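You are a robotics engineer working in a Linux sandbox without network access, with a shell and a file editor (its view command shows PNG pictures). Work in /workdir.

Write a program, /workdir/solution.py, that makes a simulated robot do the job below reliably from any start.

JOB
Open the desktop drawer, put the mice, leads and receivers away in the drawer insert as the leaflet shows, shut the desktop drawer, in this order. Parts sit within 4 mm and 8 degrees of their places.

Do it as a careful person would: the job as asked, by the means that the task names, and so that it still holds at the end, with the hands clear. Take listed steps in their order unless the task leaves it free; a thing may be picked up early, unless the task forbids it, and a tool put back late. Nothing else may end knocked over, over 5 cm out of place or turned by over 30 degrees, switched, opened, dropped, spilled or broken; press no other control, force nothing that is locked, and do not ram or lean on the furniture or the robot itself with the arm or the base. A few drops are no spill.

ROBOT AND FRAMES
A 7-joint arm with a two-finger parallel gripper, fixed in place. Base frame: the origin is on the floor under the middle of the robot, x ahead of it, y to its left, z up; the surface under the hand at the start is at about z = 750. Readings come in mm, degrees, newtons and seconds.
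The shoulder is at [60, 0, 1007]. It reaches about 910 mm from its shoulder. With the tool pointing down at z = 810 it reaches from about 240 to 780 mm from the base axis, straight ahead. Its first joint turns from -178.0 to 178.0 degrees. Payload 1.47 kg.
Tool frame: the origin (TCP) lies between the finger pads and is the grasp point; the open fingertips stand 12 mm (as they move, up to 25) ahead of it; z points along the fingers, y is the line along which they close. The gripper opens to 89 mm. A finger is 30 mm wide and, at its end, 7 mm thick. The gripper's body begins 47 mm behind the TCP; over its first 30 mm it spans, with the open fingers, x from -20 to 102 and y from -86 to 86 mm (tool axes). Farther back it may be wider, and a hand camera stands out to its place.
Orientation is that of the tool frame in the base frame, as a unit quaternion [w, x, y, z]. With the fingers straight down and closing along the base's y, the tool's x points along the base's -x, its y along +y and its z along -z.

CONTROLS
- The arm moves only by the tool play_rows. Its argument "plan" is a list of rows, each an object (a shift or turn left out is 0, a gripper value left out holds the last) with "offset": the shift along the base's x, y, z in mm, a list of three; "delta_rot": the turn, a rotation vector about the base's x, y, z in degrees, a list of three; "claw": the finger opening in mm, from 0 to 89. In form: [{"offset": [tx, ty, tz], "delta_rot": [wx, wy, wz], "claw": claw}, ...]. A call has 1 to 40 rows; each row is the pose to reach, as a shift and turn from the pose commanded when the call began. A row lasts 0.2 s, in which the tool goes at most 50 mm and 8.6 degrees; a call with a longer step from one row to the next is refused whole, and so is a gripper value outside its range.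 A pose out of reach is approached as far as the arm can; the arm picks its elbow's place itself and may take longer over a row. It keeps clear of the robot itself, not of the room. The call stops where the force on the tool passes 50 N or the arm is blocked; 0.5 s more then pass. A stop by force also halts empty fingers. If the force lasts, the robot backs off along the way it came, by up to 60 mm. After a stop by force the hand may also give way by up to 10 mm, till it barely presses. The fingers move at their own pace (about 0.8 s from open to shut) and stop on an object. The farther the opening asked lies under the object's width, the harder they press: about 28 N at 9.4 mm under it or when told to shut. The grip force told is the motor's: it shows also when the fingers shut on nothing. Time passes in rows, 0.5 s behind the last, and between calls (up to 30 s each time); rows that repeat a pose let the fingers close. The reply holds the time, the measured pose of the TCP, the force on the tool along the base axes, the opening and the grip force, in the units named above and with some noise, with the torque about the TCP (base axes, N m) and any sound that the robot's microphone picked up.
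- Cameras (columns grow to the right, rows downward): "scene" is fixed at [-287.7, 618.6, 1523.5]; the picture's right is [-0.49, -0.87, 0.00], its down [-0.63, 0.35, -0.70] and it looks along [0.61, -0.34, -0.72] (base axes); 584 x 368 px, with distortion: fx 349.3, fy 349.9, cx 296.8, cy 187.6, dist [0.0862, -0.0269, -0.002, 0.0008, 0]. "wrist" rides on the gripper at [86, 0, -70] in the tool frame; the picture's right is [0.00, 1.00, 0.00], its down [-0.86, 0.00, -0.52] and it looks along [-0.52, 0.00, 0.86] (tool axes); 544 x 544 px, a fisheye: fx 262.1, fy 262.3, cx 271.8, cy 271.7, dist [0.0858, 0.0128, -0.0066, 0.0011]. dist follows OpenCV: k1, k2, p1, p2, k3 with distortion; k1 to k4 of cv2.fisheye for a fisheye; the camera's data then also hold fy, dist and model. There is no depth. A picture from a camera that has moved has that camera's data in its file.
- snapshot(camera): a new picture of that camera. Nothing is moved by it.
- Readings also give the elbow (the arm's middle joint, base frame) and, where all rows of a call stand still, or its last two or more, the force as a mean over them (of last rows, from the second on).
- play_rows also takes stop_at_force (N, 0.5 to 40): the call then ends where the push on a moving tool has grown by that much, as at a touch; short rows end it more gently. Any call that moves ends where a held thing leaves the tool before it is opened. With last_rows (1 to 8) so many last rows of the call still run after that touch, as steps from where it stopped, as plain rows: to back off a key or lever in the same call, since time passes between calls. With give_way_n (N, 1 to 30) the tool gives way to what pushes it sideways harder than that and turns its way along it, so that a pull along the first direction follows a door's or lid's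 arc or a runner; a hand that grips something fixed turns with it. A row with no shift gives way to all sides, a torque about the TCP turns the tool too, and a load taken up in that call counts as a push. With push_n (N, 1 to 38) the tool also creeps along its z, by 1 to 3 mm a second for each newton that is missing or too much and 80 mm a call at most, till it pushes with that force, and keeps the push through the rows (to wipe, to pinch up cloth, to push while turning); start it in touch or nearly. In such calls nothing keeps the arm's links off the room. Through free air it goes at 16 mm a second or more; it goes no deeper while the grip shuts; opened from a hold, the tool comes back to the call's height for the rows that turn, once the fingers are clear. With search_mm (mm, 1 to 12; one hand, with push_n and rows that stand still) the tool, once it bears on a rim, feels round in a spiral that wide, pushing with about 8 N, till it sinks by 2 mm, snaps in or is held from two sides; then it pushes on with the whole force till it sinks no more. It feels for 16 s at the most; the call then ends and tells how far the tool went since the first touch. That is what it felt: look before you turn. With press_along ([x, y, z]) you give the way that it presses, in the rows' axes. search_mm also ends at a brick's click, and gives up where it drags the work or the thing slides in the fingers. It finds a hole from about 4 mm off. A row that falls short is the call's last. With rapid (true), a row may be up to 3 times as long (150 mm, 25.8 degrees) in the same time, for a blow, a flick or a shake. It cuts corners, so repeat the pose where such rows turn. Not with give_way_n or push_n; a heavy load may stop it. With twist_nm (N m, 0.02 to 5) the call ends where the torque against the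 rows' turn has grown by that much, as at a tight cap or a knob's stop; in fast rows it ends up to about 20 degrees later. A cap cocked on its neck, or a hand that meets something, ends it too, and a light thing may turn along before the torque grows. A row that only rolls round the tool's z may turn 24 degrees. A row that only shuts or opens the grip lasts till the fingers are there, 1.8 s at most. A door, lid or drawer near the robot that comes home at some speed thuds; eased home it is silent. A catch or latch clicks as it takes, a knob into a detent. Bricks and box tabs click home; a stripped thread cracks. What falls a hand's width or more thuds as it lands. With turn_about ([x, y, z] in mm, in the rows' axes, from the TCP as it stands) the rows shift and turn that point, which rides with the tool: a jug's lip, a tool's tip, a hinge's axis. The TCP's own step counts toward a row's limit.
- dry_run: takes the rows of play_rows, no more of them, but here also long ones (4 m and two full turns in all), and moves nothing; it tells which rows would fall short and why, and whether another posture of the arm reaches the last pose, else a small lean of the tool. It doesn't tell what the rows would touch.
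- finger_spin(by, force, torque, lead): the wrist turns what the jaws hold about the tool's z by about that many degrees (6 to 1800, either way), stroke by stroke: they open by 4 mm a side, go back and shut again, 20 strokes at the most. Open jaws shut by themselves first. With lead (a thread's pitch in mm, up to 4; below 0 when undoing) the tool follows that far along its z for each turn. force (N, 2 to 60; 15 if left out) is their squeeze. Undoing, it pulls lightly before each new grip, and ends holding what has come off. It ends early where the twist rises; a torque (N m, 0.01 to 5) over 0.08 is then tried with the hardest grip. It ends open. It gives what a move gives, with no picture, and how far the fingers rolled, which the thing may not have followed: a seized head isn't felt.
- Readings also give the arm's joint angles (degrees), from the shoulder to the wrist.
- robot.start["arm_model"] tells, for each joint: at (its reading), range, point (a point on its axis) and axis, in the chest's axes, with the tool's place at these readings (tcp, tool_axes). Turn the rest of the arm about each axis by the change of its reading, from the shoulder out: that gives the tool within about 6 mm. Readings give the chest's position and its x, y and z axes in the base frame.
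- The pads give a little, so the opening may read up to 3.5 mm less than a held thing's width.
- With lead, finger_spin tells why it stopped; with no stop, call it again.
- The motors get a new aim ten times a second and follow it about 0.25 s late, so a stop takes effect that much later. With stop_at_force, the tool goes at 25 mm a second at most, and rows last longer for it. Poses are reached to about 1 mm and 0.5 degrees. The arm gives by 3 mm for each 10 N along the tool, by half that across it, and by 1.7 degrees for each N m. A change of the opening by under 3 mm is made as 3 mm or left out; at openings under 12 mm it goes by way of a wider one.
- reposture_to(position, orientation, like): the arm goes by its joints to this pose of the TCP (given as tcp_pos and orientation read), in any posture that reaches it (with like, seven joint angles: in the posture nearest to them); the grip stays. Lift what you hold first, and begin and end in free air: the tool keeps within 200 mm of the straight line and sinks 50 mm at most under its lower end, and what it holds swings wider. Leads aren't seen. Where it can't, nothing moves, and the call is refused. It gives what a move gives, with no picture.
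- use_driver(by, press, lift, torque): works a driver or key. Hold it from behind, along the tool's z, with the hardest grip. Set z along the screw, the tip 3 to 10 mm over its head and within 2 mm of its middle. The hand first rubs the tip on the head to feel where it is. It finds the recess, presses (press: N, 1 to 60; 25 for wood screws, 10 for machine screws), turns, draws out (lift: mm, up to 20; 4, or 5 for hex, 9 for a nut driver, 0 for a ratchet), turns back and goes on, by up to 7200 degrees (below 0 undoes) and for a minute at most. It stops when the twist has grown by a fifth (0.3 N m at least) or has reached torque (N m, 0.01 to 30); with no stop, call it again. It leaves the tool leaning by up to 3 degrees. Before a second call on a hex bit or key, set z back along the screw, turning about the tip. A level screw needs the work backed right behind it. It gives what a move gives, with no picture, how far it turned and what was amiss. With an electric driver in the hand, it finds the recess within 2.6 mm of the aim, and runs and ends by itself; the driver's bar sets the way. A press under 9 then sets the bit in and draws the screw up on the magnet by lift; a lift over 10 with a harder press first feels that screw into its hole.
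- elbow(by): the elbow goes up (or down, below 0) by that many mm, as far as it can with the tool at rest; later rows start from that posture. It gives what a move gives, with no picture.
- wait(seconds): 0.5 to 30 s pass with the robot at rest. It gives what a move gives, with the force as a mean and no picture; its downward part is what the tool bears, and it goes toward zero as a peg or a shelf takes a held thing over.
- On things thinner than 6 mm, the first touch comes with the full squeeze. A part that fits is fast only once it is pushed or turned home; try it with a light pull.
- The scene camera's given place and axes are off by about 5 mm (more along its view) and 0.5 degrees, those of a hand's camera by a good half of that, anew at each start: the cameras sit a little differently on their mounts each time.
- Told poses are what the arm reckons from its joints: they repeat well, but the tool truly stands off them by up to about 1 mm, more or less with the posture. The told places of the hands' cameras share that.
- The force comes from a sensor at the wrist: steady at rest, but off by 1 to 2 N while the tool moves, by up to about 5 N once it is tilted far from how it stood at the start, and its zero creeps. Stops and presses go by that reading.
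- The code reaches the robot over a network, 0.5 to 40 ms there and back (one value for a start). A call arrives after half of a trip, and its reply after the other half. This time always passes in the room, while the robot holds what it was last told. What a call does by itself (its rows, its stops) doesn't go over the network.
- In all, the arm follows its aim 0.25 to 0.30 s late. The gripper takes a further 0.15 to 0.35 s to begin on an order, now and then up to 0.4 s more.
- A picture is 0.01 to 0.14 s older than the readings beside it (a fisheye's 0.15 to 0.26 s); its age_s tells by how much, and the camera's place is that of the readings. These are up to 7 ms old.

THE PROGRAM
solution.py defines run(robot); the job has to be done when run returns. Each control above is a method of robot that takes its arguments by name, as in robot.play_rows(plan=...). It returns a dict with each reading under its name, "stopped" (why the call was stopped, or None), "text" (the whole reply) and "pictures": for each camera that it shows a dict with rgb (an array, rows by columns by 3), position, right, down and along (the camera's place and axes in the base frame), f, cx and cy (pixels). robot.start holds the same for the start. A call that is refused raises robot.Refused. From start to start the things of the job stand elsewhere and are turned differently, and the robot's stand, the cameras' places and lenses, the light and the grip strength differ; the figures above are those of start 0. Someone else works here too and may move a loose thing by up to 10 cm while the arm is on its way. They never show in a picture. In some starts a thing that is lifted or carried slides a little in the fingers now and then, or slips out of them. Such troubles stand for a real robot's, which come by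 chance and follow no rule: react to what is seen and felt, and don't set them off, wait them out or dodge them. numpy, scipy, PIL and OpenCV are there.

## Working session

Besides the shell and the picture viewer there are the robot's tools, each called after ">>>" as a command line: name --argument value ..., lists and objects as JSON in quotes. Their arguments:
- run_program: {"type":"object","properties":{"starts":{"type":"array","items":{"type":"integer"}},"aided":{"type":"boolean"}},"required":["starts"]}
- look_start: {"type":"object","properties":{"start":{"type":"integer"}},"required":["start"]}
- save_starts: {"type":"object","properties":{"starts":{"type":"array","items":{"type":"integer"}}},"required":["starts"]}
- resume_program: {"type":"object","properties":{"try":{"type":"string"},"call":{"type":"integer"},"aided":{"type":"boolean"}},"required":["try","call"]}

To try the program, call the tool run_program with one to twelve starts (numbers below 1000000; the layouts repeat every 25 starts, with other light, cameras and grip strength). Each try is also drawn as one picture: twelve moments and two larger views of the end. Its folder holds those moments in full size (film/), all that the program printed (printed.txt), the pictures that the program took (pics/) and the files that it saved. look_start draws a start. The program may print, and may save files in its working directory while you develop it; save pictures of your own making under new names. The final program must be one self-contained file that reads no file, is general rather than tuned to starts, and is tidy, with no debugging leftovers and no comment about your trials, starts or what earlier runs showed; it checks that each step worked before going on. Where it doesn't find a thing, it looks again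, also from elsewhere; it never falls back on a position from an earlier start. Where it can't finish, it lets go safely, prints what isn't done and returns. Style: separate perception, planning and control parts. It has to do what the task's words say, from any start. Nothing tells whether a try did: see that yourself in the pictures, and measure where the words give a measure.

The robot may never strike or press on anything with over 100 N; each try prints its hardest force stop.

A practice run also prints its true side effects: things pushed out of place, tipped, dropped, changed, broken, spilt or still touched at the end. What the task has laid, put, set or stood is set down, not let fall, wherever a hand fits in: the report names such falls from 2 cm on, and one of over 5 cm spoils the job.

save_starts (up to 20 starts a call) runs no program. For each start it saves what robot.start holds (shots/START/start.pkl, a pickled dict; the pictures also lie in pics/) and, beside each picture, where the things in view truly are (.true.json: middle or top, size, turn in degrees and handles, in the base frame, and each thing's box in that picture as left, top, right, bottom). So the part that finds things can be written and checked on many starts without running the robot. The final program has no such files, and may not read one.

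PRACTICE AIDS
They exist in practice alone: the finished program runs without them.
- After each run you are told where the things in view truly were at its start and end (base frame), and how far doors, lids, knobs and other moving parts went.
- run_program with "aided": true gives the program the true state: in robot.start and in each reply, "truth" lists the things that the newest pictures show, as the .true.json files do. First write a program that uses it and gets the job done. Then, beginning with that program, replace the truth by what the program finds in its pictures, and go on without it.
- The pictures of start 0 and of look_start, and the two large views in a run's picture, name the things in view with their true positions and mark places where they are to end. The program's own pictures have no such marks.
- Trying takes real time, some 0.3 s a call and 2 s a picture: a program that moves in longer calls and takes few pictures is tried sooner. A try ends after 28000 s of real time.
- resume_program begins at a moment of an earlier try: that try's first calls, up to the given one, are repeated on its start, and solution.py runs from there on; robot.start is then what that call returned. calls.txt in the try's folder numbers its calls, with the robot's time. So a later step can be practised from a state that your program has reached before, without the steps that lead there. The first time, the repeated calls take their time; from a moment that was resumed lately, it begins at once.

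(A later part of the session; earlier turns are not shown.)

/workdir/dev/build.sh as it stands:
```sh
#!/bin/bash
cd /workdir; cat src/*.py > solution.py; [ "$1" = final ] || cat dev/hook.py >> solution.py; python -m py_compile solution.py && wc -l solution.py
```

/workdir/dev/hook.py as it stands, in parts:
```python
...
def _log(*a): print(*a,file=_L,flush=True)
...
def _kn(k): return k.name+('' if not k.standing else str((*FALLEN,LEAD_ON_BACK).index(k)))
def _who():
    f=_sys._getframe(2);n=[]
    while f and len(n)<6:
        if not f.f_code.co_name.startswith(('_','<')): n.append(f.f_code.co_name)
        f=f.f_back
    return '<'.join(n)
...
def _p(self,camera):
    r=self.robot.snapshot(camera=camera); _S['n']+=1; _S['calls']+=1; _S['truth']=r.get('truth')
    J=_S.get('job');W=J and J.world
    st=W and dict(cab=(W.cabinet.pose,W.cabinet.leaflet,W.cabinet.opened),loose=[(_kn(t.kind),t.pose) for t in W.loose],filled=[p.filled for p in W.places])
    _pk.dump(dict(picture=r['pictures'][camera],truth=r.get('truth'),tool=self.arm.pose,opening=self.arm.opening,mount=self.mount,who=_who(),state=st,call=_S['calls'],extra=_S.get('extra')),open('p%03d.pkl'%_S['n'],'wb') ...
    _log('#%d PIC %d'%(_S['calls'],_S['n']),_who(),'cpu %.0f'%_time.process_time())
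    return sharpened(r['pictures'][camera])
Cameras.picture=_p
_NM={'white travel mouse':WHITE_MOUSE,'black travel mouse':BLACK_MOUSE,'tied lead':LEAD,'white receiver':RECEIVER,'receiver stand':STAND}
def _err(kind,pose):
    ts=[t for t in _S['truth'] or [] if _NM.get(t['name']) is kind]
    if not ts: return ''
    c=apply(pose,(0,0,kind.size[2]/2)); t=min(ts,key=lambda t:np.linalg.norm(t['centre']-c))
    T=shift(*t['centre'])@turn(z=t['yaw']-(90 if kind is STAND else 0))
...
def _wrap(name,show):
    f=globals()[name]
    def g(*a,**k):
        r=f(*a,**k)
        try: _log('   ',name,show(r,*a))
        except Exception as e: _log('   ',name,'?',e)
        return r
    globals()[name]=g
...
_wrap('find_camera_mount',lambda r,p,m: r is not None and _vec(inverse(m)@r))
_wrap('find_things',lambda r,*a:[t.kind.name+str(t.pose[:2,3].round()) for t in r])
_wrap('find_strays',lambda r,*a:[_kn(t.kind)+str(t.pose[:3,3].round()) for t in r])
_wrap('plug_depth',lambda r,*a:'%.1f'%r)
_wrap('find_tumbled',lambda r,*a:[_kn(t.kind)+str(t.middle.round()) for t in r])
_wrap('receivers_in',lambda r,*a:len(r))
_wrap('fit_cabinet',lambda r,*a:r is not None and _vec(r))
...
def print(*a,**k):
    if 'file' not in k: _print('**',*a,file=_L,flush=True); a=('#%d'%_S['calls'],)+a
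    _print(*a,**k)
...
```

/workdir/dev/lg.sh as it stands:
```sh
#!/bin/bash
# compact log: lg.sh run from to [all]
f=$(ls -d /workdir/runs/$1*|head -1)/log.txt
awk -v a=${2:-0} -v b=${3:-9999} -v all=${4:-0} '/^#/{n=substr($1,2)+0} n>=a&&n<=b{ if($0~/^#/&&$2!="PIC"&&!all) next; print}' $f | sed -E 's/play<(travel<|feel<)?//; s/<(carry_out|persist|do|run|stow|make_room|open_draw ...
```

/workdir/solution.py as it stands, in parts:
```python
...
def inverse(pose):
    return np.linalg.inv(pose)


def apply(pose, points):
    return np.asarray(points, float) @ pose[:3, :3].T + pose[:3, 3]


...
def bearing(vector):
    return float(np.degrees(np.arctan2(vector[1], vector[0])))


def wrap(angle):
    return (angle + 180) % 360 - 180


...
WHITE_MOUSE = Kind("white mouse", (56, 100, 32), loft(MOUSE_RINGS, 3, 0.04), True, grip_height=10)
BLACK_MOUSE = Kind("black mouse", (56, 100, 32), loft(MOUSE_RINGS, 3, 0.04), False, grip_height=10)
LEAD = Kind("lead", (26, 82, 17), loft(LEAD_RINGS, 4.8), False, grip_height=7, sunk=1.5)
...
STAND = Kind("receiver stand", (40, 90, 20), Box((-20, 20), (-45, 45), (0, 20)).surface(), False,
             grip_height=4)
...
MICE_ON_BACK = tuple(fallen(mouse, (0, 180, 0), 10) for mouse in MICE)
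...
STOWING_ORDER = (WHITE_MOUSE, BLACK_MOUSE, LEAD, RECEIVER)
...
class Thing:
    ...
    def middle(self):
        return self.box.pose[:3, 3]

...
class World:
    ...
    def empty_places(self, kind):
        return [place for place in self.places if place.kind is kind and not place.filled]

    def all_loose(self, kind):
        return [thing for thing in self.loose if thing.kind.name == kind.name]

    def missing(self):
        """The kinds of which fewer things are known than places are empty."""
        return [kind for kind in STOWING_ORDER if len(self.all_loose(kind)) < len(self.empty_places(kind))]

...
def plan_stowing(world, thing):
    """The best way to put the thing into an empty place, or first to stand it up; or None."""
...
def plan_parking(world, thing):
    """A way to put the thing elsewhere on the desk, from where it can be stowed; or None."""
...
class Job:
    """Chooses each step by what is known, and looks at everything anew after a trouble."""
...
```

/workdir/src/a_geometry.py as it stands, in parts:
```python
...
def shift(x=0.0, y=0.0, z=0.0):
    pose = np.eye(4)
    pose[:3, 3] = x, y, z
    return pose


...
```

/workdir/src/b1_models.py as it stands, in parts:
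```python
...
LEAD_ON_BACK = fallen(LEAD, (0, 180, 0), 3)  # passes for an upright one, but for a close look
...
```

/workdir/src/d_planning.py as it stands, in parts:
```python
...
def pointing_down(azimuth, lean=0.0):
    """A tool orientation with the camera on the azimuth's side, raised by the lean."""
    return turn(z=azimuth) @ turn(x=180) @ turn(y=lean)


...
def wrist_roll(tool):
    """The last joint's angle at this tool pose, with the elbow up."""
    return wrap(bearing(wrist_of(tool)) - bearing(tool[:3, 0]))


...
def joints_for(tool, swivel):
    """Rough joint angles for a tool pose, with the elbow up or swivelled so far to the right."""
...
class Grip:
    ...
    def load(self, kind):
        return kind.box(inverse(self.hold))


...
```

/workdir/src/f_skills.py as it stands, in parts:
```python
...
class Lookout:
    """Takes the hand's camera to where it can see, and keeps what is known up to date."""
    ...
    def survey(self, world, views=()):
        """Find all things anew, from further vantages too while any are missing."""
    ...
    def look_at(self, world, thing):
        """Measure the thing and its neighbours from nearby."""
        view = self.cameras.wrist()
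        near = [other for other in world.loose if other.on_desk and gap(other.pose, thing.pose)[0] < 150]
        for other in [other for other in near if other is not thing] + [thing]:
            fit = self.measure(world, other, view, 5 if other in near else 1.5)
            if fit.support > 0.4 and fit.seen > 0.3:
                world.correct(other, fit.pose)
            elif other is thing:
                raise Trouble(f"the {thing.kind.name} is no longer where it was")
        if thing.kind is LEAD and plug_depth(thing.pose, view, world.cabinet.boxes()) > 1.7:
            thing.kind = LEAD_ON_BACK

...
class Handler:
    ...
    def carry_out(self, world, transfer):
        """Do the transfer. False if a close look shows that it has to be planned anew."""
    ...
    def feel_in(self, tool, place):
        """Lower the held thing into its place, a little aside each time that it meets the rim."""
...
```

```bash
cd /workdir && sed -i 's/world.cabinet.boxes()) > 1.7/world.cabinet.boxes()) > 1.6/' src/f_skills.py && cat > dev/spoil.py <<'E'

_TODO=[(WHITE_MOUSE,MICE_ON_BACK[0]),(BLACK_MOUSE,MICE_ON_BACK[1]),(LEAD,LEAD_ON_BACK)]
_sn=Job.stow_next
def _spoil(self):
    W=self.world
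    kind=next(k for k in STOWING_ORDER if W.empty_places(k))
    if _TODO and kind is _TODO[0][0] and len(W.all_loose(kind))==1:
        _,fake=_TODO.pop(0);t=W.all_loose(kind)[0]
        _log('SPOIL',kind.name);t.kind=fake;self.just_surveyed=False
        for _ in range(3):
            tr=plan_stowing(W,t)
            if tr: self.handler.carry_out(W,tr);break
            tr=plan_parking(W,t)
            if not tr: _log('NO PARK');break
            self.handler.carry_out(W,tr);t=W.loose[-1]
        _log('SPOILT');self.survey();return
    return _sn(self)
Job.stow_next=_spoil
E
python - <<'E'
s=open('/workdir/dev/hook.py').read()
s=s.replace("""    _log('#%d PIC %d'%(_S['calls'],_S['n']),_who(),'cpu %.0f'%_time.process_time())
""","""    _log('#%d PIC %d'%(_S['calls'],_S['n']),_who(),'cpu %.0f'%_time.process_time())
    if W:
        C=inverse(W.cabinet.pose)
        for t in r.get('truth') or []:
            if t['name'] in _NM and t['tilt']>4 and 'survey' in _who():
                k=(t['name'],tuple(t['centre']),t['tilt'])
                if k not in _S: _S[k]=1;_log('    TRUE',t['name'],apply(C,t['centre']).round(),'yaw',round(wrap(t['yaw']-bearing(W.cabinet.pose[:3,0]))),'tilt',t['tilt'])
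""")
s=s.replace("_wrap('find_things',lambda r,*a:[t.kind.name+str(t.pose[:2,3].round()) for t in r])\n_wrap('find_strays',lambda r,*a:[_kn(t.kind)+str(t.pose[:3,3].round()) for t in r])\n","")
s=s.replace("_wrap('find_tumbled',lambda r,*a:[_kn(t.kind)+str(t.middle.round()) for t in r])\n","""_sv=Lookout.survey
def _survey(self,W,*a):
    _sv(self,W,*a);C=inverse(W.cabinet.pose)
    _log('    SURVEY',''.join('01'[int(p.filled)] for p in W.places),' '.join((_kn(t.kind)[0] if t.kind is not STAND else 'S')+(_kn(t.kind)[-1] if t.kind.standing else '')+('' if t.on_desk else '^%d'%np.degrees(np.arccos(min(t.pose[2,2],1))))+'(%d,%d,%d)'%tuple(apply(C,t.middle).round()) for t in W.loose),'MISSING' if W.missing() else '')
Lookout.survey=_survey
""")
open('/workdir/dev/hook.py','w').write(s)
E
dev/build.sh && cat dev/spoil.py >> solution.py
```

```text
2335 solution.py
```

>>> run_program --starts '[100,107,116]' --aided true

```text
start 100: the program ran to its end; ended at 949 s after 456 calls; force stops 0; side effects: none; picture: runs/032_start100/film.png
truly, at the start (base frame, mm): desktop drawer middle [532.0, 490.0, 780.0], slid to 0.0 (shut 0.0, open 165.0); white travel mouse middle [81.0, 520.0, 766.0], turned 22.0 degrees; white travel mouse middle [355.0, 370.0, 766.0], turned -63.0 degrees; black travel mouse middle [445.0, 56.0, 766.0], turned 71.0 degrees; black travel mouse middle [740.0, -31.0, 766.0], turned -115.0 degrees; tied lead middle [285.0, 272.0, 758.0], turned 62.0 degrees; white receiver middle [109.0, 405.0, 775.0], turned -37.0 degrees; tied lead middle [505.0, 330.0, 758.0], turned -158.0 degrees; white receiver middle [144.0, 378.0, 775.0], turned -37.0 degrees; receiver stand middle [126.0, 392.0, 760.0], turned -37.0 degrees
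truly, at the end (base frame, mm): desktop drawer middle [532.0, 490.0, 780.0], slid to -0.0 (shut 0.0, open 165.0); leaflet middle [575.0, 533.0, 971.0], turned -45.0 degrees; receiver stand middle [126.0, 391.0, 760.0], turned -37.0 degrees
truly, parts that move: desktop drawer slides from 0 (shut) to 165 (open) mm: 0 at the start, 0 to 165 on the way, -0 at the end
#241 Looking again, as the fingers have missed the black mouse.
#456 Everything is put away and the drawer is shut.
calls 456 pics 83 cpu 136 wall 1068

start 107: the program ran to its end; ended at 825 s after 385 calls; force stops 0; side effects: none; picture: runs/032_start107/film.png
truly, at the start (base frame, mm): desktop drawer middle [603.0, 419.0, 780.0], slid to 0.0 (shut 0.0, open 165.0); white travel mouse middle [341.0, 393.0, 766.0], turned 83.0 degrees; white travel mouse middle [277.0, 635.0, 766.0], turned -65.0 degrees; black travel mouse middle [703.0, -76.0, 766.0], turned -28.0 degrees; black travel mouse middle [549.0, 154.0, 766.0], turned 63.0 degrees; tied lead middle [506.0, 32.0, 758.0], turned -82.0 degrees; white receiver middle [239.0, 259.0, 775.0], turned -38.0 degrees; tied lead middle [525.0, 342.0, 758.0], turned -138.0 degrees; white receiver middle [274.0, 232.0, 775.0], turned -38.0 degrees; receiver stand middle [257.0, 245.0, 760.0], turned -38.0 degrees
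truly, at the end (base frame, mm): desktop drawer middle [486.0, 302.0, 780.0], slid to 164.8 (shut 0.0, open 165.0); white travel mouse middle [477.0, 353.0, 784.0], turned -45.0 degrees; white travel mouse middle [418.0, 413.0, 784.0], turned -45.0 degrees; black travel mouse middle [596.0, 234.0, 784.0], turned -45.0 degrees; black travel mouse middle [537.0, 294.0, 784.0], turned -45.0 degrees; tied lead middle [382.0, 478.0, 779.0], turned -45.0 degrees; white receiver middle [239.0, 259.0, 775.0], turned -38.0 degrees; tied lead middle [411.0, 158.0, 758.0], turned -115.0 degrees; white receiver middle [274.0, 232.0, 775.0], turned -38.0 degrees; receiver stand middle [257.0, 245.0, 760.0], turned -38.0 degrees; drawer insert middle [511.0, 327.0, 769.0], turned -45.0 degrees; leaflet middle [628.0, 474.0, 971.0], turned -46.0 degrees
truly, parts that move: desktop drawer slides from 0 (shut) to 165 (open) mm: 0 at the start, 0 to 165 on the way, 164.8 at the end
#267 Looking again, as the black mouse is no longer where it was.
#370 Looking again, as play_rows was refused: row 1 steps farther than a row can; nothing moved.
#373 Looking again, as play_rows was refused: row 1 steps farther than a row can; nothing moved.
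#376 Looking again, as play_rows was refused: row 1 steps farther than a row can; nothing moved.
#379 Looking again, as play_rows was refused: row 1 steps farther than a row can; nothing moved.
#382 Looking again, as play_rows was refused: row 1 steps farther than a row can; nothing moved.
#384 Giving up, as the arm fell short of where it should go.
#385 Not done: putting away a lead, putting away a receiver, putting away a receiver, shutting the drawer.
calls 385 pics 69 cpu 168 wall 959

start 116: the program ran to its end; ended at 887 s after 436 calls; force stops 0; side effects: none; picture: runs/032_start116/film.png
truly, at the start (base frame, mm): desktop drawer middle [497.0, 525.0, 780.0], slid to 0.0 (shut 0.0, open 165.0); white travel mouse middle [184.0, 704.0, 766.0], turned 144.0 degrees; white travel mouse middle [4.0, 711.0, 766.0], turned 141.0 degrees; black travel mouse middle [425.0, 370.0, 766.0], turned -159.0 degrees; black travel mouse middle [617.0, 53.0, 766.0], turned -4.0 degrees; tied lead middle [373.0, 253.0, 758.0], turned 106.0 degrees; white receiver middle [193.0, 429.0, 775.0], turned -55.0 degrees; tied lead middle [645.0, 228.0, 758.0], turned -9.0 degrees; white receiver middle [219.0, 393.0, 775.0], turned -55.0 degrees
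truly, at the end (base frame, mm): desktop drawer middle [497.0, 525.0, 780.0], slid to 0.0 (shut 0.0, open 165.0); receiver stand middle [206.0, 411.0, 760.0], turned -55.0 degrees; leaflet middle [540.0, 568.0, 971.0], turned -45.0 degrees
truly, parts that move: desktop drawer slides from 0 (shut) to 165 (open) mm: 0 at the start, 0 to 165 on the way, 0 at the end
#103 Looking again, as the fingers have missed the white mouse.
#169 Looking again, as the thing slipped out of the fingers.
#286 Looking again, as the thing slipped out of the fingers.
#368 Looking again, as the thing slipped out of the fingers.
#436 Everything is put away and the drawer is shut.
calls 436 pics 84 cpu 108 wall 965
```

```bash
cd /workdir && cat > dev/ls.sh <<'E'
#!/bin/bash
# short log without routine fits
/workdir/dev/lg.sh $1 ${2:-0} ${3:-9999} ${4:-0} | grep -v "PIC\|fit_insert\|fit white\|fit black\|fit lead\|fit rec\|receivers_in\|feel_in.*True\|fit_held\|fit_cab\|camera_mount" | sed -E 's/ g [0-9.]+ F / F /; s/ j \[.*\] / /; s/== TRANSFER/>/; s/ mouse//; s/travel //; s/\.[0-9]?([] ])/\1/g; s/ cost.*//' | cut -c1-150
E
python dev/ver.py 032 | cut -c1-200; for s in 100 107 116; do echo "--- $s"; dev/ls.sh 032_start$s | awk '/SPOIL /{p=1} p' | grep -v "place az" ; done
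```

```text
032_start100 ins w 0.6 z0.0 -0° | w 0.7 z0.0 -0° | b 1.3 z0.0 -0° | b 0.6 z0.0 -0° | l 0.6 z0.0 -0° | l 0.7 z0.0 -0° | r 0.2 z-0.5 1° | r 0.2 z-0.5 -0°
032_start107 ins w 0.9 z0.0 0° | w 1.0 z0.0 0° | b 83.9 z0.0 0° | b 0.9 z0.0 0° | l 263.9 z-21.0 1° | l 228.4 z-21.0 -37° | r 199.9 z-7.5 7° | r 352.1 z-7.5 7°
032_start116 ins w 0.6 z0.0 0° | w 1.7 z0.0 0° | b 1.3 z0.0 0° | b 0.6 z0.0 0° | l 0.7 z0.0 0° | l 1.5 z0.0 -1° | r 0.2 z-0.5 0° | r 0.2 z-0.5 0°
--- 100
SPOIL white
> white0 [-119 -229 -0] -> [-420 -290 -0] desk az90 lean10
> white0 [-420 -290 -0] -> [-420 -343 0 ] desk az90 lean60
SPOILT
 TRUE white [-423 -317 16] yaw -11 tilt 176
 SURVEY 10000000 l(-21,-271,8) l(100,-229,8) b(516,-163,16) b(245,-310,16) S(-218,-298,10) r^0(-196,-295,26) r^0(-240,-301,26) w0(-424,-316,16) 
> white0 [-424 -315 169] -> [-414 -263 89] desk az90 lean60
 SURVEY 10000000 l(-21,-271,8) w(-416,-304,16) l(100,-229,8) b(518,-163,16) b(245,-309,16) S(-218,-299,10) r^0(-196,-296,26) r^0(-240,-302,26) 
SPOIL black
> black1 [244 -309 117] -> [291 -285 68] desk az90 lean60
** Looking again, as the fingers have missed the black.
 SURVEY 11010000 l(-22,-271,8) l(100,-229,8) S(-218,-299,10) b(245,-312,16) r^0(-196,-296,26) r^0(-240,-302,26) 
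 plug_depth 0.5
SPOIL lead
> lead7 [-21 -270 107] -> [-20 -275 -90] desk az90 lean0
> lead7 [-20 -275 -90] -> [22 -275 -53] desk az-89 lean60
SPOILT
 TRUE tied lead [-13 -275 8] yaw -90 tilt 180
 SURVEY 11110100 l(-14,-274,8) S(-220,-298,10) r^0(-198,-295,26) r^0(-242,-301,26) 
 plug_depth 2.7
> lead7 [-12 -274 90] -> [29 -274 53] desk az90 lean60
 SURVEY 11110100 l(-8,-274,8) S(-220,-298,10) r^0(-198,-295,26) r^0(-242,-301,26) 
 plug_depth -0.5
** Everything is put away and the drawer is shut.
--- 107
SPOIL white
> white0 [-240 -228 -0] -> [-320 -230 -0] desk az90 lean10
> white0 [-320 -230 -0] -> [-320 -283 -0 ] desk az90 lean60
SPOILT
 TRUE white [-323 -251 16] yaw 6 tilt 177
 SURVEY 10000000 l(205,-284,8) l(-1,-230,8) b(421,-220,16) S(-122,-309,10) b(120,-231,16) r^0(-100,-306,26) r^0(-144,-311,26) w0(-322,-251,16) 
> white0 [-322 -251 5] -> [-316 -304 3] desk az90 lean60
 SURVEY 10000000 w(-326,-250,16) l(205,-284,8) l(-1,-230,8) b(420,-220,16) S(-122,-308,10) b(120,-231,16) r^0(-100,-305,26) r^0(-143,-311,26) 
SPOIL black
> black1 [119 -231 -0] -> [300 -260 -0] desk az-90 lean0
** Looking again, as the black is no longer where it was.
 SURVEY 11010000 l(205,-283,8) l(-1,-230,8) S(-122,-309,10) b(120,-231,16) r^0(-100,-306,26) r^0(-143,-312,26) 
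 plug_depth 0.0
SPOIL lead
> lead7 [-1 -230 0] -> [-0 -260 -90] desk az90 lean10
> lead7 [-0 -260 -90] -> [42 -260 -53] desk az-89 lean60
** Looking again, as play_rows was refused: row 1 steps farther than a row can; nothing moved.
** Looking again, as play_rows was refused: row 1 steps farther than a row can; nothing moved.
** Looking again, as play_rows was refused: row 1 steps farther than a row can; nothing moved.
** Looking again, as play_rows was refused: row 1 steps farther than a row can; nothing moved.
** Looking again, as play_rows was refused: row 1 steps farther than a row can; nothing moved.
** Giving up, as the arm fell short of where it should go.
** Not done: putting away a lead, putting away a receiver, putting away a receiver, shutting the drawer.
--- 116
SPOIL white
> white0 [-480 -158 -173] -> [-320 -260 0] desk az90 lean-10
> white0 [-320 -260 -0] -> [-320 -313 -0 ] desk az90 lean60
** Looking again, as the fingers have missed the white.
 SURVEY 10000000 l(106,-220,8) l(315,-46,8) w(-323,-257,16) b(419,-189,16) b(203,-227,16) S(-124,-227,10) r^0(-102,-231,26) r^0(-146,-223,26) 
SPOIL black
> black1 [201 -228 0] -> [320 -230 0] desk az90 lean10
** Looking again, as the thing slipped out of the fingers.
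 SURVEY 11010000 l(105,-220,8) l(314,-47,8) b(252,-216,16) S(-124,-227,10) r^0(-103,-231,26) r^0(-146,-223,26) 
 plug_depth 0.2
SPOIL lead
> lead7 [106 -220 151] -> [100 -245 -90] desk az-90 lean0
> lead7 [100 -245 -90] -> [142 -245 -53] desk az-89 lean60
SPOILT
 TRUE tied lead [108 -246 8] yaw -90 tilt 180
 SURVEY 11111000 l(107,-246,8) S(-124,-227,10) r^0(-102,-231,26) r^0(-146,-223,26) 
 plug_depth 2.7
> lead7 [107 -245 89] -> [149 -246 53] desk az90 lean60
** Looking again, as the thing slipped out of the fingers.
 TRUE tied lead [181 -247 8] yaw -91 tilt 180
 SURVEY 11111000 l(181,-247,8) S(-124,-227,10) r^0(-102,-231,26) r^0(-146,-223,26) 
 plug_depth 2.5
> lead7 [181 -247 88] -> [223 -248 53 ] desk az90 lean60
 SURVEY 11111000 l(188,-247,8) S(-124,-226,10) r^0(-103,-230,26) r^0(-146,-223,26) 
 plug_depth -0.2
** Looking again, as the thing slipped out of the fingers.
 SURVEY 11111100 S(-124,-227,10) r^0(-102,-230,26) r^0(-146,-223,26) 
** Everything is put away and the drawer is shut.
```

```bash
cd /workdir && dev/lg.sh 032_start107 352 385 1 | grep -v "fit" | sed -E 's/ g [0-9.]+ F \[[^]]*\]//' | cut -c1-175; dev/lg.sh 032_start100 234 241 1 | cut -c1-150;  dev/lg.sh 032_start116 97 102 1 | cut -c1-150; dev/lg.sh 032_start116 280 286 1 | cut -c1-150; dev/lg.sh 032_start107 262 267 1 | cut -c1-150
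```

```text
#352 t778 follow_route<go<reach_for 32 [414.3 156.4 834.5] e[0.1 0.2 -0.4] w 40.0 j [156 -67 -137 80 -172 -81 52] 
#353 t780 move<follow_route<go<reach_for 5 [414.4 156.3 833.7] e[0.2 0.1 0.3] w 40.0 j [156 -67 -137 80 -172 -81 52] 
#354 PIC 69 look_at<reach_for
#355 t781 move<reach_for 5 [414.4 156.3 833.7] e[-0.5 -0.1 0.3] w 40.0 j [156 -67 -137 80 -172 -81 52] 
#356 t785 take 12 [415.7 156.3 778. ] e[0.8 -0.1 -0.4] w 40.0 j [159 -75 -140 74 -175 -80 49] 
#357 t787 shut_on<take 3 [415.3 156. 778.1] e[0.3 -0.4 -0.2] w 22.8 j [159 -75 -140 74 -175 -80 49] 
#358 t788 creep<take 4 [415.1 155.9 793.4] e[0.2 -0.5 -0. ] w 22.8 j [158 -73 -139 76 -174 -80 50] 
#359 t790 move<take 5 [414.4 156.1 822.8] e[-0.5 -0.3 -0.6] w 22.8 j [157 -69 -138 79 -173 -81 52] 
#360 t791 keep_elbow_up<go<put_on_desk 0 [414.9 155.9 823.2] e[0.1 -0.4 -0.1] w 22.4 j [171 -61 -165 80 -152 -85 35] 
#361 t794 follow_route<go<put_on_desk 23 [398. 169.9 869.1] e[25.1 -27.4 -2.2] w 22.4 j [174 -27 -152 105 -176 -58 63] 
#362 t796 follow_route<change_posture<go<put_on_desk 40 [396.5 172.6 917.5] e[-2. -118.9 -68.3] w 22.4 j [174 -23 -150 102 -176 -65 58] 
#363 t796 follow_route<change_posture<go<put_on_desk 4 [396.5 172.6 917.5] e[-2.1 -126.1 -72.5] w 22.4 j [174 -23 -150 102 -176 -65 58] 
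#364 t797 keep_elbow_up<go<put_on_desk 0 [396.6 172.5 917.5] e[0.1 -0.1 0. ] w 22.4 j [174 -24 -150 102 -176 -65 58] 
#365 t798 follow_route<go<put_on_desk 40 [394.8 170.1 917.2] e[-16. 10.1 14.6] w 22.4 j [174 -25 -150 100 -176 -67 51] 
#366 t798 follow_route<go<put_on_desk 13 [394.8 170.1 917.2] e[-20.1 13.7 18.8] w 22.4 j [174 -25 -150 100 -176 -67 51] 
#367 t802 free_hand 40 [393. 168.8 870.3] e[-1.8 -1.3 112.3] w 22.4 j [174 -28 -152 104 -176 -61 49] 
#368 t802 free_hand 2 [393. 168.8 870.3] e[-1.8 -1.3 120.3] w 22.4 j [174 -28 -152 104 -176 -61 49] 
#369 t803 open_to<free_hand 3 [393.1 168.8 870.4] e[0.1 0. 0.1] w 32.5 j [174 -28 -152 104 -176 -61 49] 
#370 t806 creep<free_hand 11 [393. 168.7 925.1] e[-0. -0.1 -0.2] w 32.5 j [173 -24 -150 100 -175 -68 50] 
** Looking again, as play_rows was refused: row 1 steps farther than a row can; nothing moved.
#371 t808 follow_route<change_posture<go<views_from 40 [392.6 171.9 971.7] e[-5.8 -123.1 -17.7] w 32.5 j [175 -22 -150 95 -176 -76 45] 
#372 t808 follow_route<change_posture<go<views_from 3 [392.6 171.9 971.7] e[-6. -126.8 -18.3] w 32.5 j [175 -22 -150 95 -176 -76 45] 
#373 t810 open_to<free_hand 3 [392.5 171.8 971.7] e[-0.1 -0.1 0. ] w 42.3 j [175 -22 -150 95 -176 -76 45] 
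** Looking again, as play_rows was refused: row 1 steps farther than a row can; nothing moved.
#374 t812 follow_route<change_posture<go<views_from 40 [390.9 171.8 989.7] e[-7.6 -125.7 -0.3] w 42.3 j [174 -22 -149 93 -176 -79 44] 
#375 t812 follow_route<change_posture<go<views_from 2 [390.9 171.8 989.7] e[-7.7 -126.9 -0.3] w 42.3 j [174 -22 -149 93 -176 -79 44] 
#376 t814 open_to<free_hand 3 [390.9 171.9 989.7] e[0. 0.1 0. ] w 52.4 j [174 -22 -149 93 -176 -79 44] 
** Looking again, as play_rows was refused: row 1 steps farther than a row can; nothing moved.
#377 t816 follow_route<change_posture<go<views_from 40 [389.7 172.5 989.5] e[-8.9 -126.2 -0.5] w 52.4 j [174 -22 -148 93 -176 -79 42] 
#378 t816 follow_route<change_posture<go<views_from 1 [389.7 172.5 989.5] e[-8.9 -126.2 -0.5] w 52.4 j [174 -22 -148 93 -176 -79 42] 
#379 t817 open_to<free_hand 3 [389.7 172.4 989.5] e[0. -0.1 0. ] w 62.1 j [174 -22 -148 93 -176 -79 42] 
** Looking again, as play_rows was refused: row 1 steps farther than a row can; nothing moved.
#380 t819 follow_route<change_posture<go<views_from 40 [388.5 172.2 990.7] e[-10.1 -126.5 0.7] w 62.4 j [174 -22 -147 93 -176 -79 40] 
#381 t819 follow_route<change_posture<go<views_from 1 [388.5 172.2 990.7] e[-10.1 -126.5 0.7] w 62.4 j [174 -22 -147 93 -176 -79 40] 
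#382 t821 open_to<free_hand 3 [388.5 172.2 990.7] e[0. 0. 0.] w 72.1 j [174 -22 -147 93 -176 -79 40] 
** Looking again, as play_rows was refused: row 1 steps farther than a row can; nothing moved.
#383 t822 follow_route<change_posture<go<views_from 36 [386.9 172.7 990.5] e[-11.7 -126. -0.2] w 72.4 j [173 -22 -146 93 -176 -79 38] 
#384 t824 open_to<free_hand 3 [387. 172.7 990.5] e[0.1 0. 0. ] w 81.9 j [173 -22 -146 93 -176 -79 38] 
** Giving up, as the arm fell short of where it should go.
#385 t825 follow_route<change_posture<go<withdraw 35 [385.4 172.7 991.4] e[-13.2 -126. 0.9] w 82.5 j [175 -21 -149 93 -175 -79 34] 
** Not done: putting away a lead, putting away a receiver, putting away a receiver, shutting the drawer.
#234 t514 move<follow_route<go<reach_for 5 [477. 46.3 838.4] e[-0.5 -0.2 -0.4] w 70.5 g 0.0 F [-0.4, 0.1, -0.4] j [-2 49 -1 76 15 113 -167] 
#235 PIC 44 look_at<reach_for
 fit black mouse1 0.41 seen 1.00 change [-2.9 -8.2 -5.1] 
#236 t515 move<reach_for 5 [483.2 37.9 838.7] e[-0.2 -0.5 -0.1] w 70.5 g 0.0 F [-0.5, -0.1, -0.5] j [-4 49 -2 76 18 113 -165] 
#237 t518 take 11 [483.3 38.5 783.8] e[-0.1 0.1 0. ] w 70.5 g 0.1 F [-0.2, -0.2, -0.4] j [-4 54 -1 76 17 108 -166] 
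#238 t520 shut_on<take 3 [483.3 38.3 783.7] e[-0.1 -0.1 -0.1] w 51.3 g 26.7 F [-0.4, -0.5, -0.1] j [-4 55 -1 76 17 108 -166] 
#239 t521 free_hand 9 [483.3 38.3 783.7] e[0. 0. 33.7] w 51.3 g 27.0 F [-0.3, -0.4, 0.1] j [-4 55 -1 76 17 108 -166] TOUCH 2
#240 t523 open_to<free_hand 3 [483.3 38.3 783.7] e[0. 0. 0.] w 61.2 g 0.1 F [-0.3, -0.2, -0.3] j [-4 55 -1 76 17 108 -166] 
#241 t526 creep<free_hand 11 [483.7 38.5 839. ] e[0.4 0.2 0.3] w 61.2 g 0.1 F [-0.4, -0.2, -0.4] j [-5 49 0 76 17 113 -164] 
** Looking again, as the fingers have missed the black mouse.
#97 PIC 18 look_at<reach_for
 fit white mouse0 0.49 seen 1.00 change [-1.7 -6.6 0.5] 
#98 t231 move<reach_for 5 [14.3 497.6 839.2] e[-0.4 -0.7 0.4] w 69.4 g 0.0 F [0.6, 0.6, 0.4] j [54 32 64 135 -104 78 142] 
#99 t234 take 12 [14.3 498.9 783.7] e[-0.4 0.6 -0.1] w 69.4 g 0.0 F [0.3, 0.9, 0.1] j [61 41 56 133 -111 82 147] 
#100 t236 shut_on<take 3 [14.6 498.8 783.9] e[-0. 0.4 0.1] w 51.5 g 26.1 F [0.3, 0.7, 0.1] j [60 41 56 134 -112 82 147] 
#101 t237 free_hand 9 [14.5 499. 783.9] e[-0.1 0.2 33.9] w 51.5 g 26.7 F [0.5, 1.2, 0.1] j [61 41 56 134 -112 82 147] TOUCH 2
#102 t239 open_to<free_hand 3 [14.5 499. 783.9] e[0. 0. 0.] w 61.6 g 0.0 F [0.3, 1.0, -0.1] j [61 41 56 134 -112 82 147] 
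#280 t584 take_next 12 [393.2 196.3 778.3] e[0.3 -0.2 -0.1] w 40.2 g 0.2 F [1.3, 0.3, 1.3] j [8 34 -2 117 44 81 -158] 
#281 t586 shut_on<take_next 3 [393.2 196.3 778.2] e[0.2 -0.1 -0.2] w 24.6 g 24.4 F [1.3, 0.4, 1.3] j [8 34 -2 117 44 81 -158] 
#282 t587 creep<take 4 [392.4 196.4 793.6] e[-0.5 -0.1 0.2] w 24.6 g 24.2 F [1.4, 0.3, 0.9] j [10 31 -4 118 44 82 -157] 
#283 t589 move<take 5 [392.2 196.8 823.9] e[-0.7 0.3 0.5] w 24.6 g 24.2 F [1.3, 0.4, 0.8] j [9 27 -3 118 44 85 -155] 
#284 t593 follow_route<go<put_on_desk 23 [358.1 231.3 870.6] e[6.4 -6.4 -0.7] w 14.0 g 0.1 F [0.9, 0.4, -0.8] j [26 -2 32 141 -45 60 -47] stopped in r
#285 t595 open_to<free_hand 3 [358. 231.2 870.6] e[-0.1 -0.1 0. ] w 24.2 g 0.2 F [0.5, 0.5, -0.9] j [26 -2 32 141 -45 60 -47] 
#286 t597 creep<free_hand 11 [357.4 231.3 926.1] e[-0.7 0. 0.5] w 24.2 g 0.1 F [0.6, 0.5, -0.9] j [27 -10 31 139 -38 65 -56] 
** Looking again, as the thing slipped out of the fingers.
#262 t584 open_to<reach_for 3 [592.5 230.7 857. ] e[-0.2 0.2 0.2] w 70.4 g 0.1 F [-1.3, -1.2, 0.3] j [21 22 1 110 5 39 -27] 
#263 t591 follow_route<go<reach_for 32 [483.6 129.1 872.3] e[0.6 0.3 0.4] w 70.4 g 0.1 F [-1.3, -1.0, 0.6] j [39 2 -22 131 1 47 151] 
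#264 t593 move<follow_route<go<reach_for 5 [482.7 129. 836.7] e[-0.3 0.2 0.1] w 70.4 g 0.0 F [-1.0, -0.9, 0.5] j [38 7 -21 133 4 41 149] 
#265 PIC 50 look_at<reach_for
 fit lead 0.72 seen 1.00 change [-0.8 0. 0.2] err [-0.3 -0.3 0.5 0. 0. -0.3]
 fit lead 0.78 seen 1.00 change [-0.8 -0.4 0.3] err [-0.4 -0.4 0.5 0. 0. 0.1]
 fit black mouse1 0.32 seen 1.00 change [2.1 0.4 -3.6] 
#266 t594 open_to<free_hand 3 [482.7 129. 836.8] e[-0.2 0.2 0.2] w 80.4 g 0.1 F [-1.5, -0.9, 0.4] j [38 7 -21 133 4 41 149] 
#267 t597 creep<free_hand 11 [483.4 129.1 891.7] e[0.5 0.2 0. ] w 80.4 g 0.1 F [-1.3, -0.9, 0.1] j [38 0 -21 130 0 50 152] 
** Looking again, as the black mouse is no longer where it was.
```

```bash
cd /workdir && dev/lg.sh 032_start107 332 352 1 | grep -v "fit" | sed -E 's/ g [0-9.]+ F \[[^]]*\]//; s/ e\[[^]]*\]//' | cut -c1-150; python - <<'E'
import pickle,glob,numpy as np,re
r=pickle.load(open('shots/0/start.pkl','rb'))
for j in r['arm_model']['joints'] if 'joints' in r['arm_model'] else [r['arm_model']]: print(j)
# how often odd postures occur
import collections
for f in sorted(glob.glob('runs/03[012]*/log.txt')):
    J=[list(map(int,m.group(1).split())) for m in re.finditer(r' j \[([^]]*)\]',open(f).read())];J=np.array(J)
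    print(f[5:17],J.min(0),J.max(0))
E
```

```text
#332 t733 open_to<let_go<put_into_next 3 [377.8 474.4 805.7] w 36.0 j [69 26 -13 115 5 29 9] 
#333 t735 move<let_go<put_into 6 [377.8 474. 861.4] w 36.0 j [70 20 -14 114 3 36 10] 
#334 PIC 67 wrist_next
SPOIL lead
== TRANSFER lead7 [-1.7 -230.3 0.8] -> [-0. -260. -90.] desk az90 lean10 cost 5.4
#335 t740 open_to<reach_for 3 [377.7 474. 861.1] w 40.0 j [70 20 -14 114 3 36 10] 
#336 t743 follow_route<go<reach_for 15 [394.7 211.5 876. ] w 40.0 j [57 -14 -26 149 -6 33 -10] 
#337 t745 move<follow_route<go<reach_for 5 [394.1 211.8 834.7] w 40.0 j [58 -7 -27 152 -2 25 -13] 
#338 PIC 68 look_at<reach_for
#339 t747 move<reach_for 5 [395.1 212.1 835.1] w 40.0 j [58 -6 -27 151 -2 25 -14] 
#340 t750 take 12 [394.9 211.9 779.4] w 40.0 j [59 5 -25 152 16 14 -27] 
#341 t751 shut_on<take 3 [394.7 211.8 779.5] w 26.0 j [59 5 -25 152 17 14 -28] 
#342 t752 creep<take 2 [395.5 212.2 785.3] w 26.0 j [59 4 -26 152 15 15 -26] 
#343 t754 creep<take 8 [370.5 187. 784.9] w 26.0 j [58 -2 -27 159 8 13 -22] 
#344 t756 creep<take 4 [370.5 186.7 800.6] w 26.0 j [56 -6 -26 159 1 17 -17] 
#345 t757 move<take 5 [370.3 187. 830.6] w 26.0 j [52 -12 -24 158 -5 24 -13] 
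#346 t761 follow_route<go<put_on_desk 15 [374.7 195.3 830.2] w 26.0 j [35 -6 0 149 -17 36 94] 
#347 t763 move<follow_route<go<put_on_desk 5 [374.8 195.3 825.1] w 26.0 j [35 -5 0 150 -17 35 94] 
#348 t765 put_on_desk 7 [374.3 195.8 791.9] w 26.0 j [34 1 0 150 -21 28 98] 
#349 t767 put_on_desk 18 [374.4 196.1 779.9] w 26.0 j [34 3 0 150 -23 26 100] TOUCH 10
#350 t769 open_to<let_go<put_on_desk 3 [374.4 196.1 779.9] w 40.0 j [34 3 0 150 -23 26 100] 
#351 t770 move<let_go<put_on_desk 6 [374.5 195.6 834.9] w 40.0 j [35 -6 1 149 -16 37 94] 
== TRANSFER lead7 [-0. -260. -90.] -> [42.5 -260. -53.7] desk az-89 lean60 cost 17.7
#352 t778 follow_route<go<reach_for 32 [414.3 156.4 834.5] w 40.0 j [156 -67 -137 80 -172 -81 52] 
{'at': [82.59, -37.55, -53.51, 108.23, -29.49, 95.53, -147.5], 'range': [[-175.0, 175.0], [-116.0, 118.0], [-175.0, 175.0], [-3.0, 181.0], [-175.0, 175.0], [-95.0, 178.0], [-175.0, 175.0]], 'point': [[60.0, 0.0, 0.0], [60.0, 0.0, 0.0], [37.0, -177.1, 232.3], [82.0, -158.0, 251.3], [384.6, -10.5, 351.4], [384.6, -10.5, 351.4], [448.7, 30.3, 254.4]], 'axis': [[0.0, 0.0, 1.0], [-0.9917, 0.1289, 0.0], [-0.0786, -0.6044, 0.7928], [-0.5076, 0.7087, 0.49], [0.8395, 0.5348, 0.0963], [-0.5373, 0.8434, 0.0], [-0.0002, -0.0001, -1.0]], 'slides': [False, False, False, False, False, False, False], 'tcp': [448.6, 30.3, 104.6], 'tool_axes': [[-1.0, 0.0001, 0.0002], [0.0001, 1.0, -0.0001], [-0.0002, -0.0001, -1.0]]}
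030_start104 [ -9 -21 -24  58 -33   8 -52] [ 68  54  42 149  20  74 154]
030_start105 [ -46  -51  -52   63  -39    3 -145] [ 44  59  41 170  32  70 146]
030_start106 [ -36  -53  -56   90  -33    6 -141] [ 26  47  45 178  48  68 151]
030_start108 [-52 -50 -52  48 -26  -1 -63] [ 33  65  37 175  33  71 159]
030_start109 [ -14  -35  -43   66  -55    5 -168] [124  64 117 163  30  74 149]
030_start110 [ -47  -45  -48   87   -9    8 -146] [ 25  42  27 167  34  73 139]
030_start111 [  18  -36  -39   80  -33    2 -148] [ 78  49  47 160  35  68 154]
030_start112 [   2  -33  -41   82  -47    7 -153] [ 66  59  66 156  30  81 151]
030_start113 [-70 -37 -30  57 -46   7 -54] [ 14  56  44 160  38  80 159]
030_start114 [ -61  -71  -59   63  -50    1 -146] [ 44  59  44 172  39  73 158]
030_start115 [-46 -34 -50  63 -42   9 -66] [ 36  36  43 161  35  80 170]
030_start116 [  11  -36  -38   52  -38    6 -158] [ 87  68  53 157  33  78 159]
031_start117 [   1  -33  -48   71  -29    5 -132] [ 89  57  37 161  32  79 157]
031_start118 [ -91  -48  -43   72  -43    4 -138] [-15  52  67 170  45  67 105]
031_start120 [  -8  -36  -27   50  -36    6 -136] [ 88  62  62 157  20  76 148]
031_start121 [  18  -34  -61   48  -47   11 -146] [101  56  50 156  30  92 126]
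031_start123 [   6  -33  -35   79  -83    5 -152] [ 80  49  41 161  38  98 118]
031_start124 [ 14 -23 -47  57 -22   4 -91] [ 88  59  32 151  24  71 166]
032_start100 [ -45  -35  -83   47 -172  -86 -167] [130  84 105 158  58 118 161]
032_start107 [ -93  -75 -165   59 -176  -85 -140] [175  54 151 162  43 126 171]
032_start116 [ -26  -34  -28   60 -112    6 -160] [ 98  59 104 157  44  95 147]
```

```bash
cd /workdir/dev && cat > t23.py <<'E'
from rec import *
import re
for d in sorted(glob.glob('/workdir/runs/03[12]*')):
    L=open(d+'/log.txt').read().split('\n');J=None
    for l in L:
        m=re.search(r' j \[([^]]*)\]',l)
        if m: J=np.array(m.group(1).split(),int)
        m=re.search(r'PIC (\d+) wrist<look_at',l)
        if m:
            T=pickle.load(open(d+'/p%03d.pkl'%int(m.group(1)),'rb'))['tool']
            if T[2,2]>-.8: print(d[-12:],T[:3,3].round(),J,np.round(joints_for(T,1e-3)).astype(int),round(wrist_roll(T)),round(wrist_roll(shift(*T[:3,3])@pointing_down(bearing(T[:3,0])))))
E
python t23.py
```

```text
031_start123 [ 80. 449. 836.] [  59   41   18   90   18   94 -148] [  73   39    0   90   26   97 -154] -146 -132
032_start100 [-35. 519. 838.] [  67   36   57  127 -101   81  141] [124  28   0 134 -90  58 159] 79 56
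032_start100 [ -4. 545. 839.] [  66   63   27   59   21  102 -131] [  80   59    0   60   40  107 -139] -134 -118
032_start100 [477.  46. 838.] [  -2   49   -1   76   15  113 -167] [  -2   49    0   77   15  113 -166] -164 -156
032_start100 [320. 232. 833.] [  25   48  -19  111 -124  -84   12] [  11   15    0  137   47   78 -157] -124 -93
032_start100 [325. 226. 833.] [  45   21  -34  131   54   87 -160] [  10   16    0  136   47   78 -157] -125 -95
032_start107 [148. 416. 838.] [ -55    0  149  155 -116   46  154] [ 103   22    0  165 -125   64 -173] 58 33
032_start107 [134. 400. 838.] [ -54    5  148  160 -123   46  155] [ 105   22    0  170 -131   68 -170] 53 28
032_start107 [414. 156. 834.] [ 156  -67 -137   80 -172  -81   52] [   0   27    0  117   38   88 -155] -134 -111
032_start116 [ 20. 502. 839.] [  53   32   63  135 -105   78  141] [119  26   0 142 -99  57 166] 73 49
032_start116 [389. 202. 834.] [   7   25   -1  119   43   85 -153] [   6   24    0  122   42   84 -154] -129 -103
032_start116 [393. 197. 834.] [   8   26   -3  118   43   86 -154] [   5   24    0  122   42   84 -154] -130 -105
032_start116 [444. 143. 834.] [   9   33  -12  106   42   94 -156] [  -1   31    0  109   38   90 -154] -136 -114
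```

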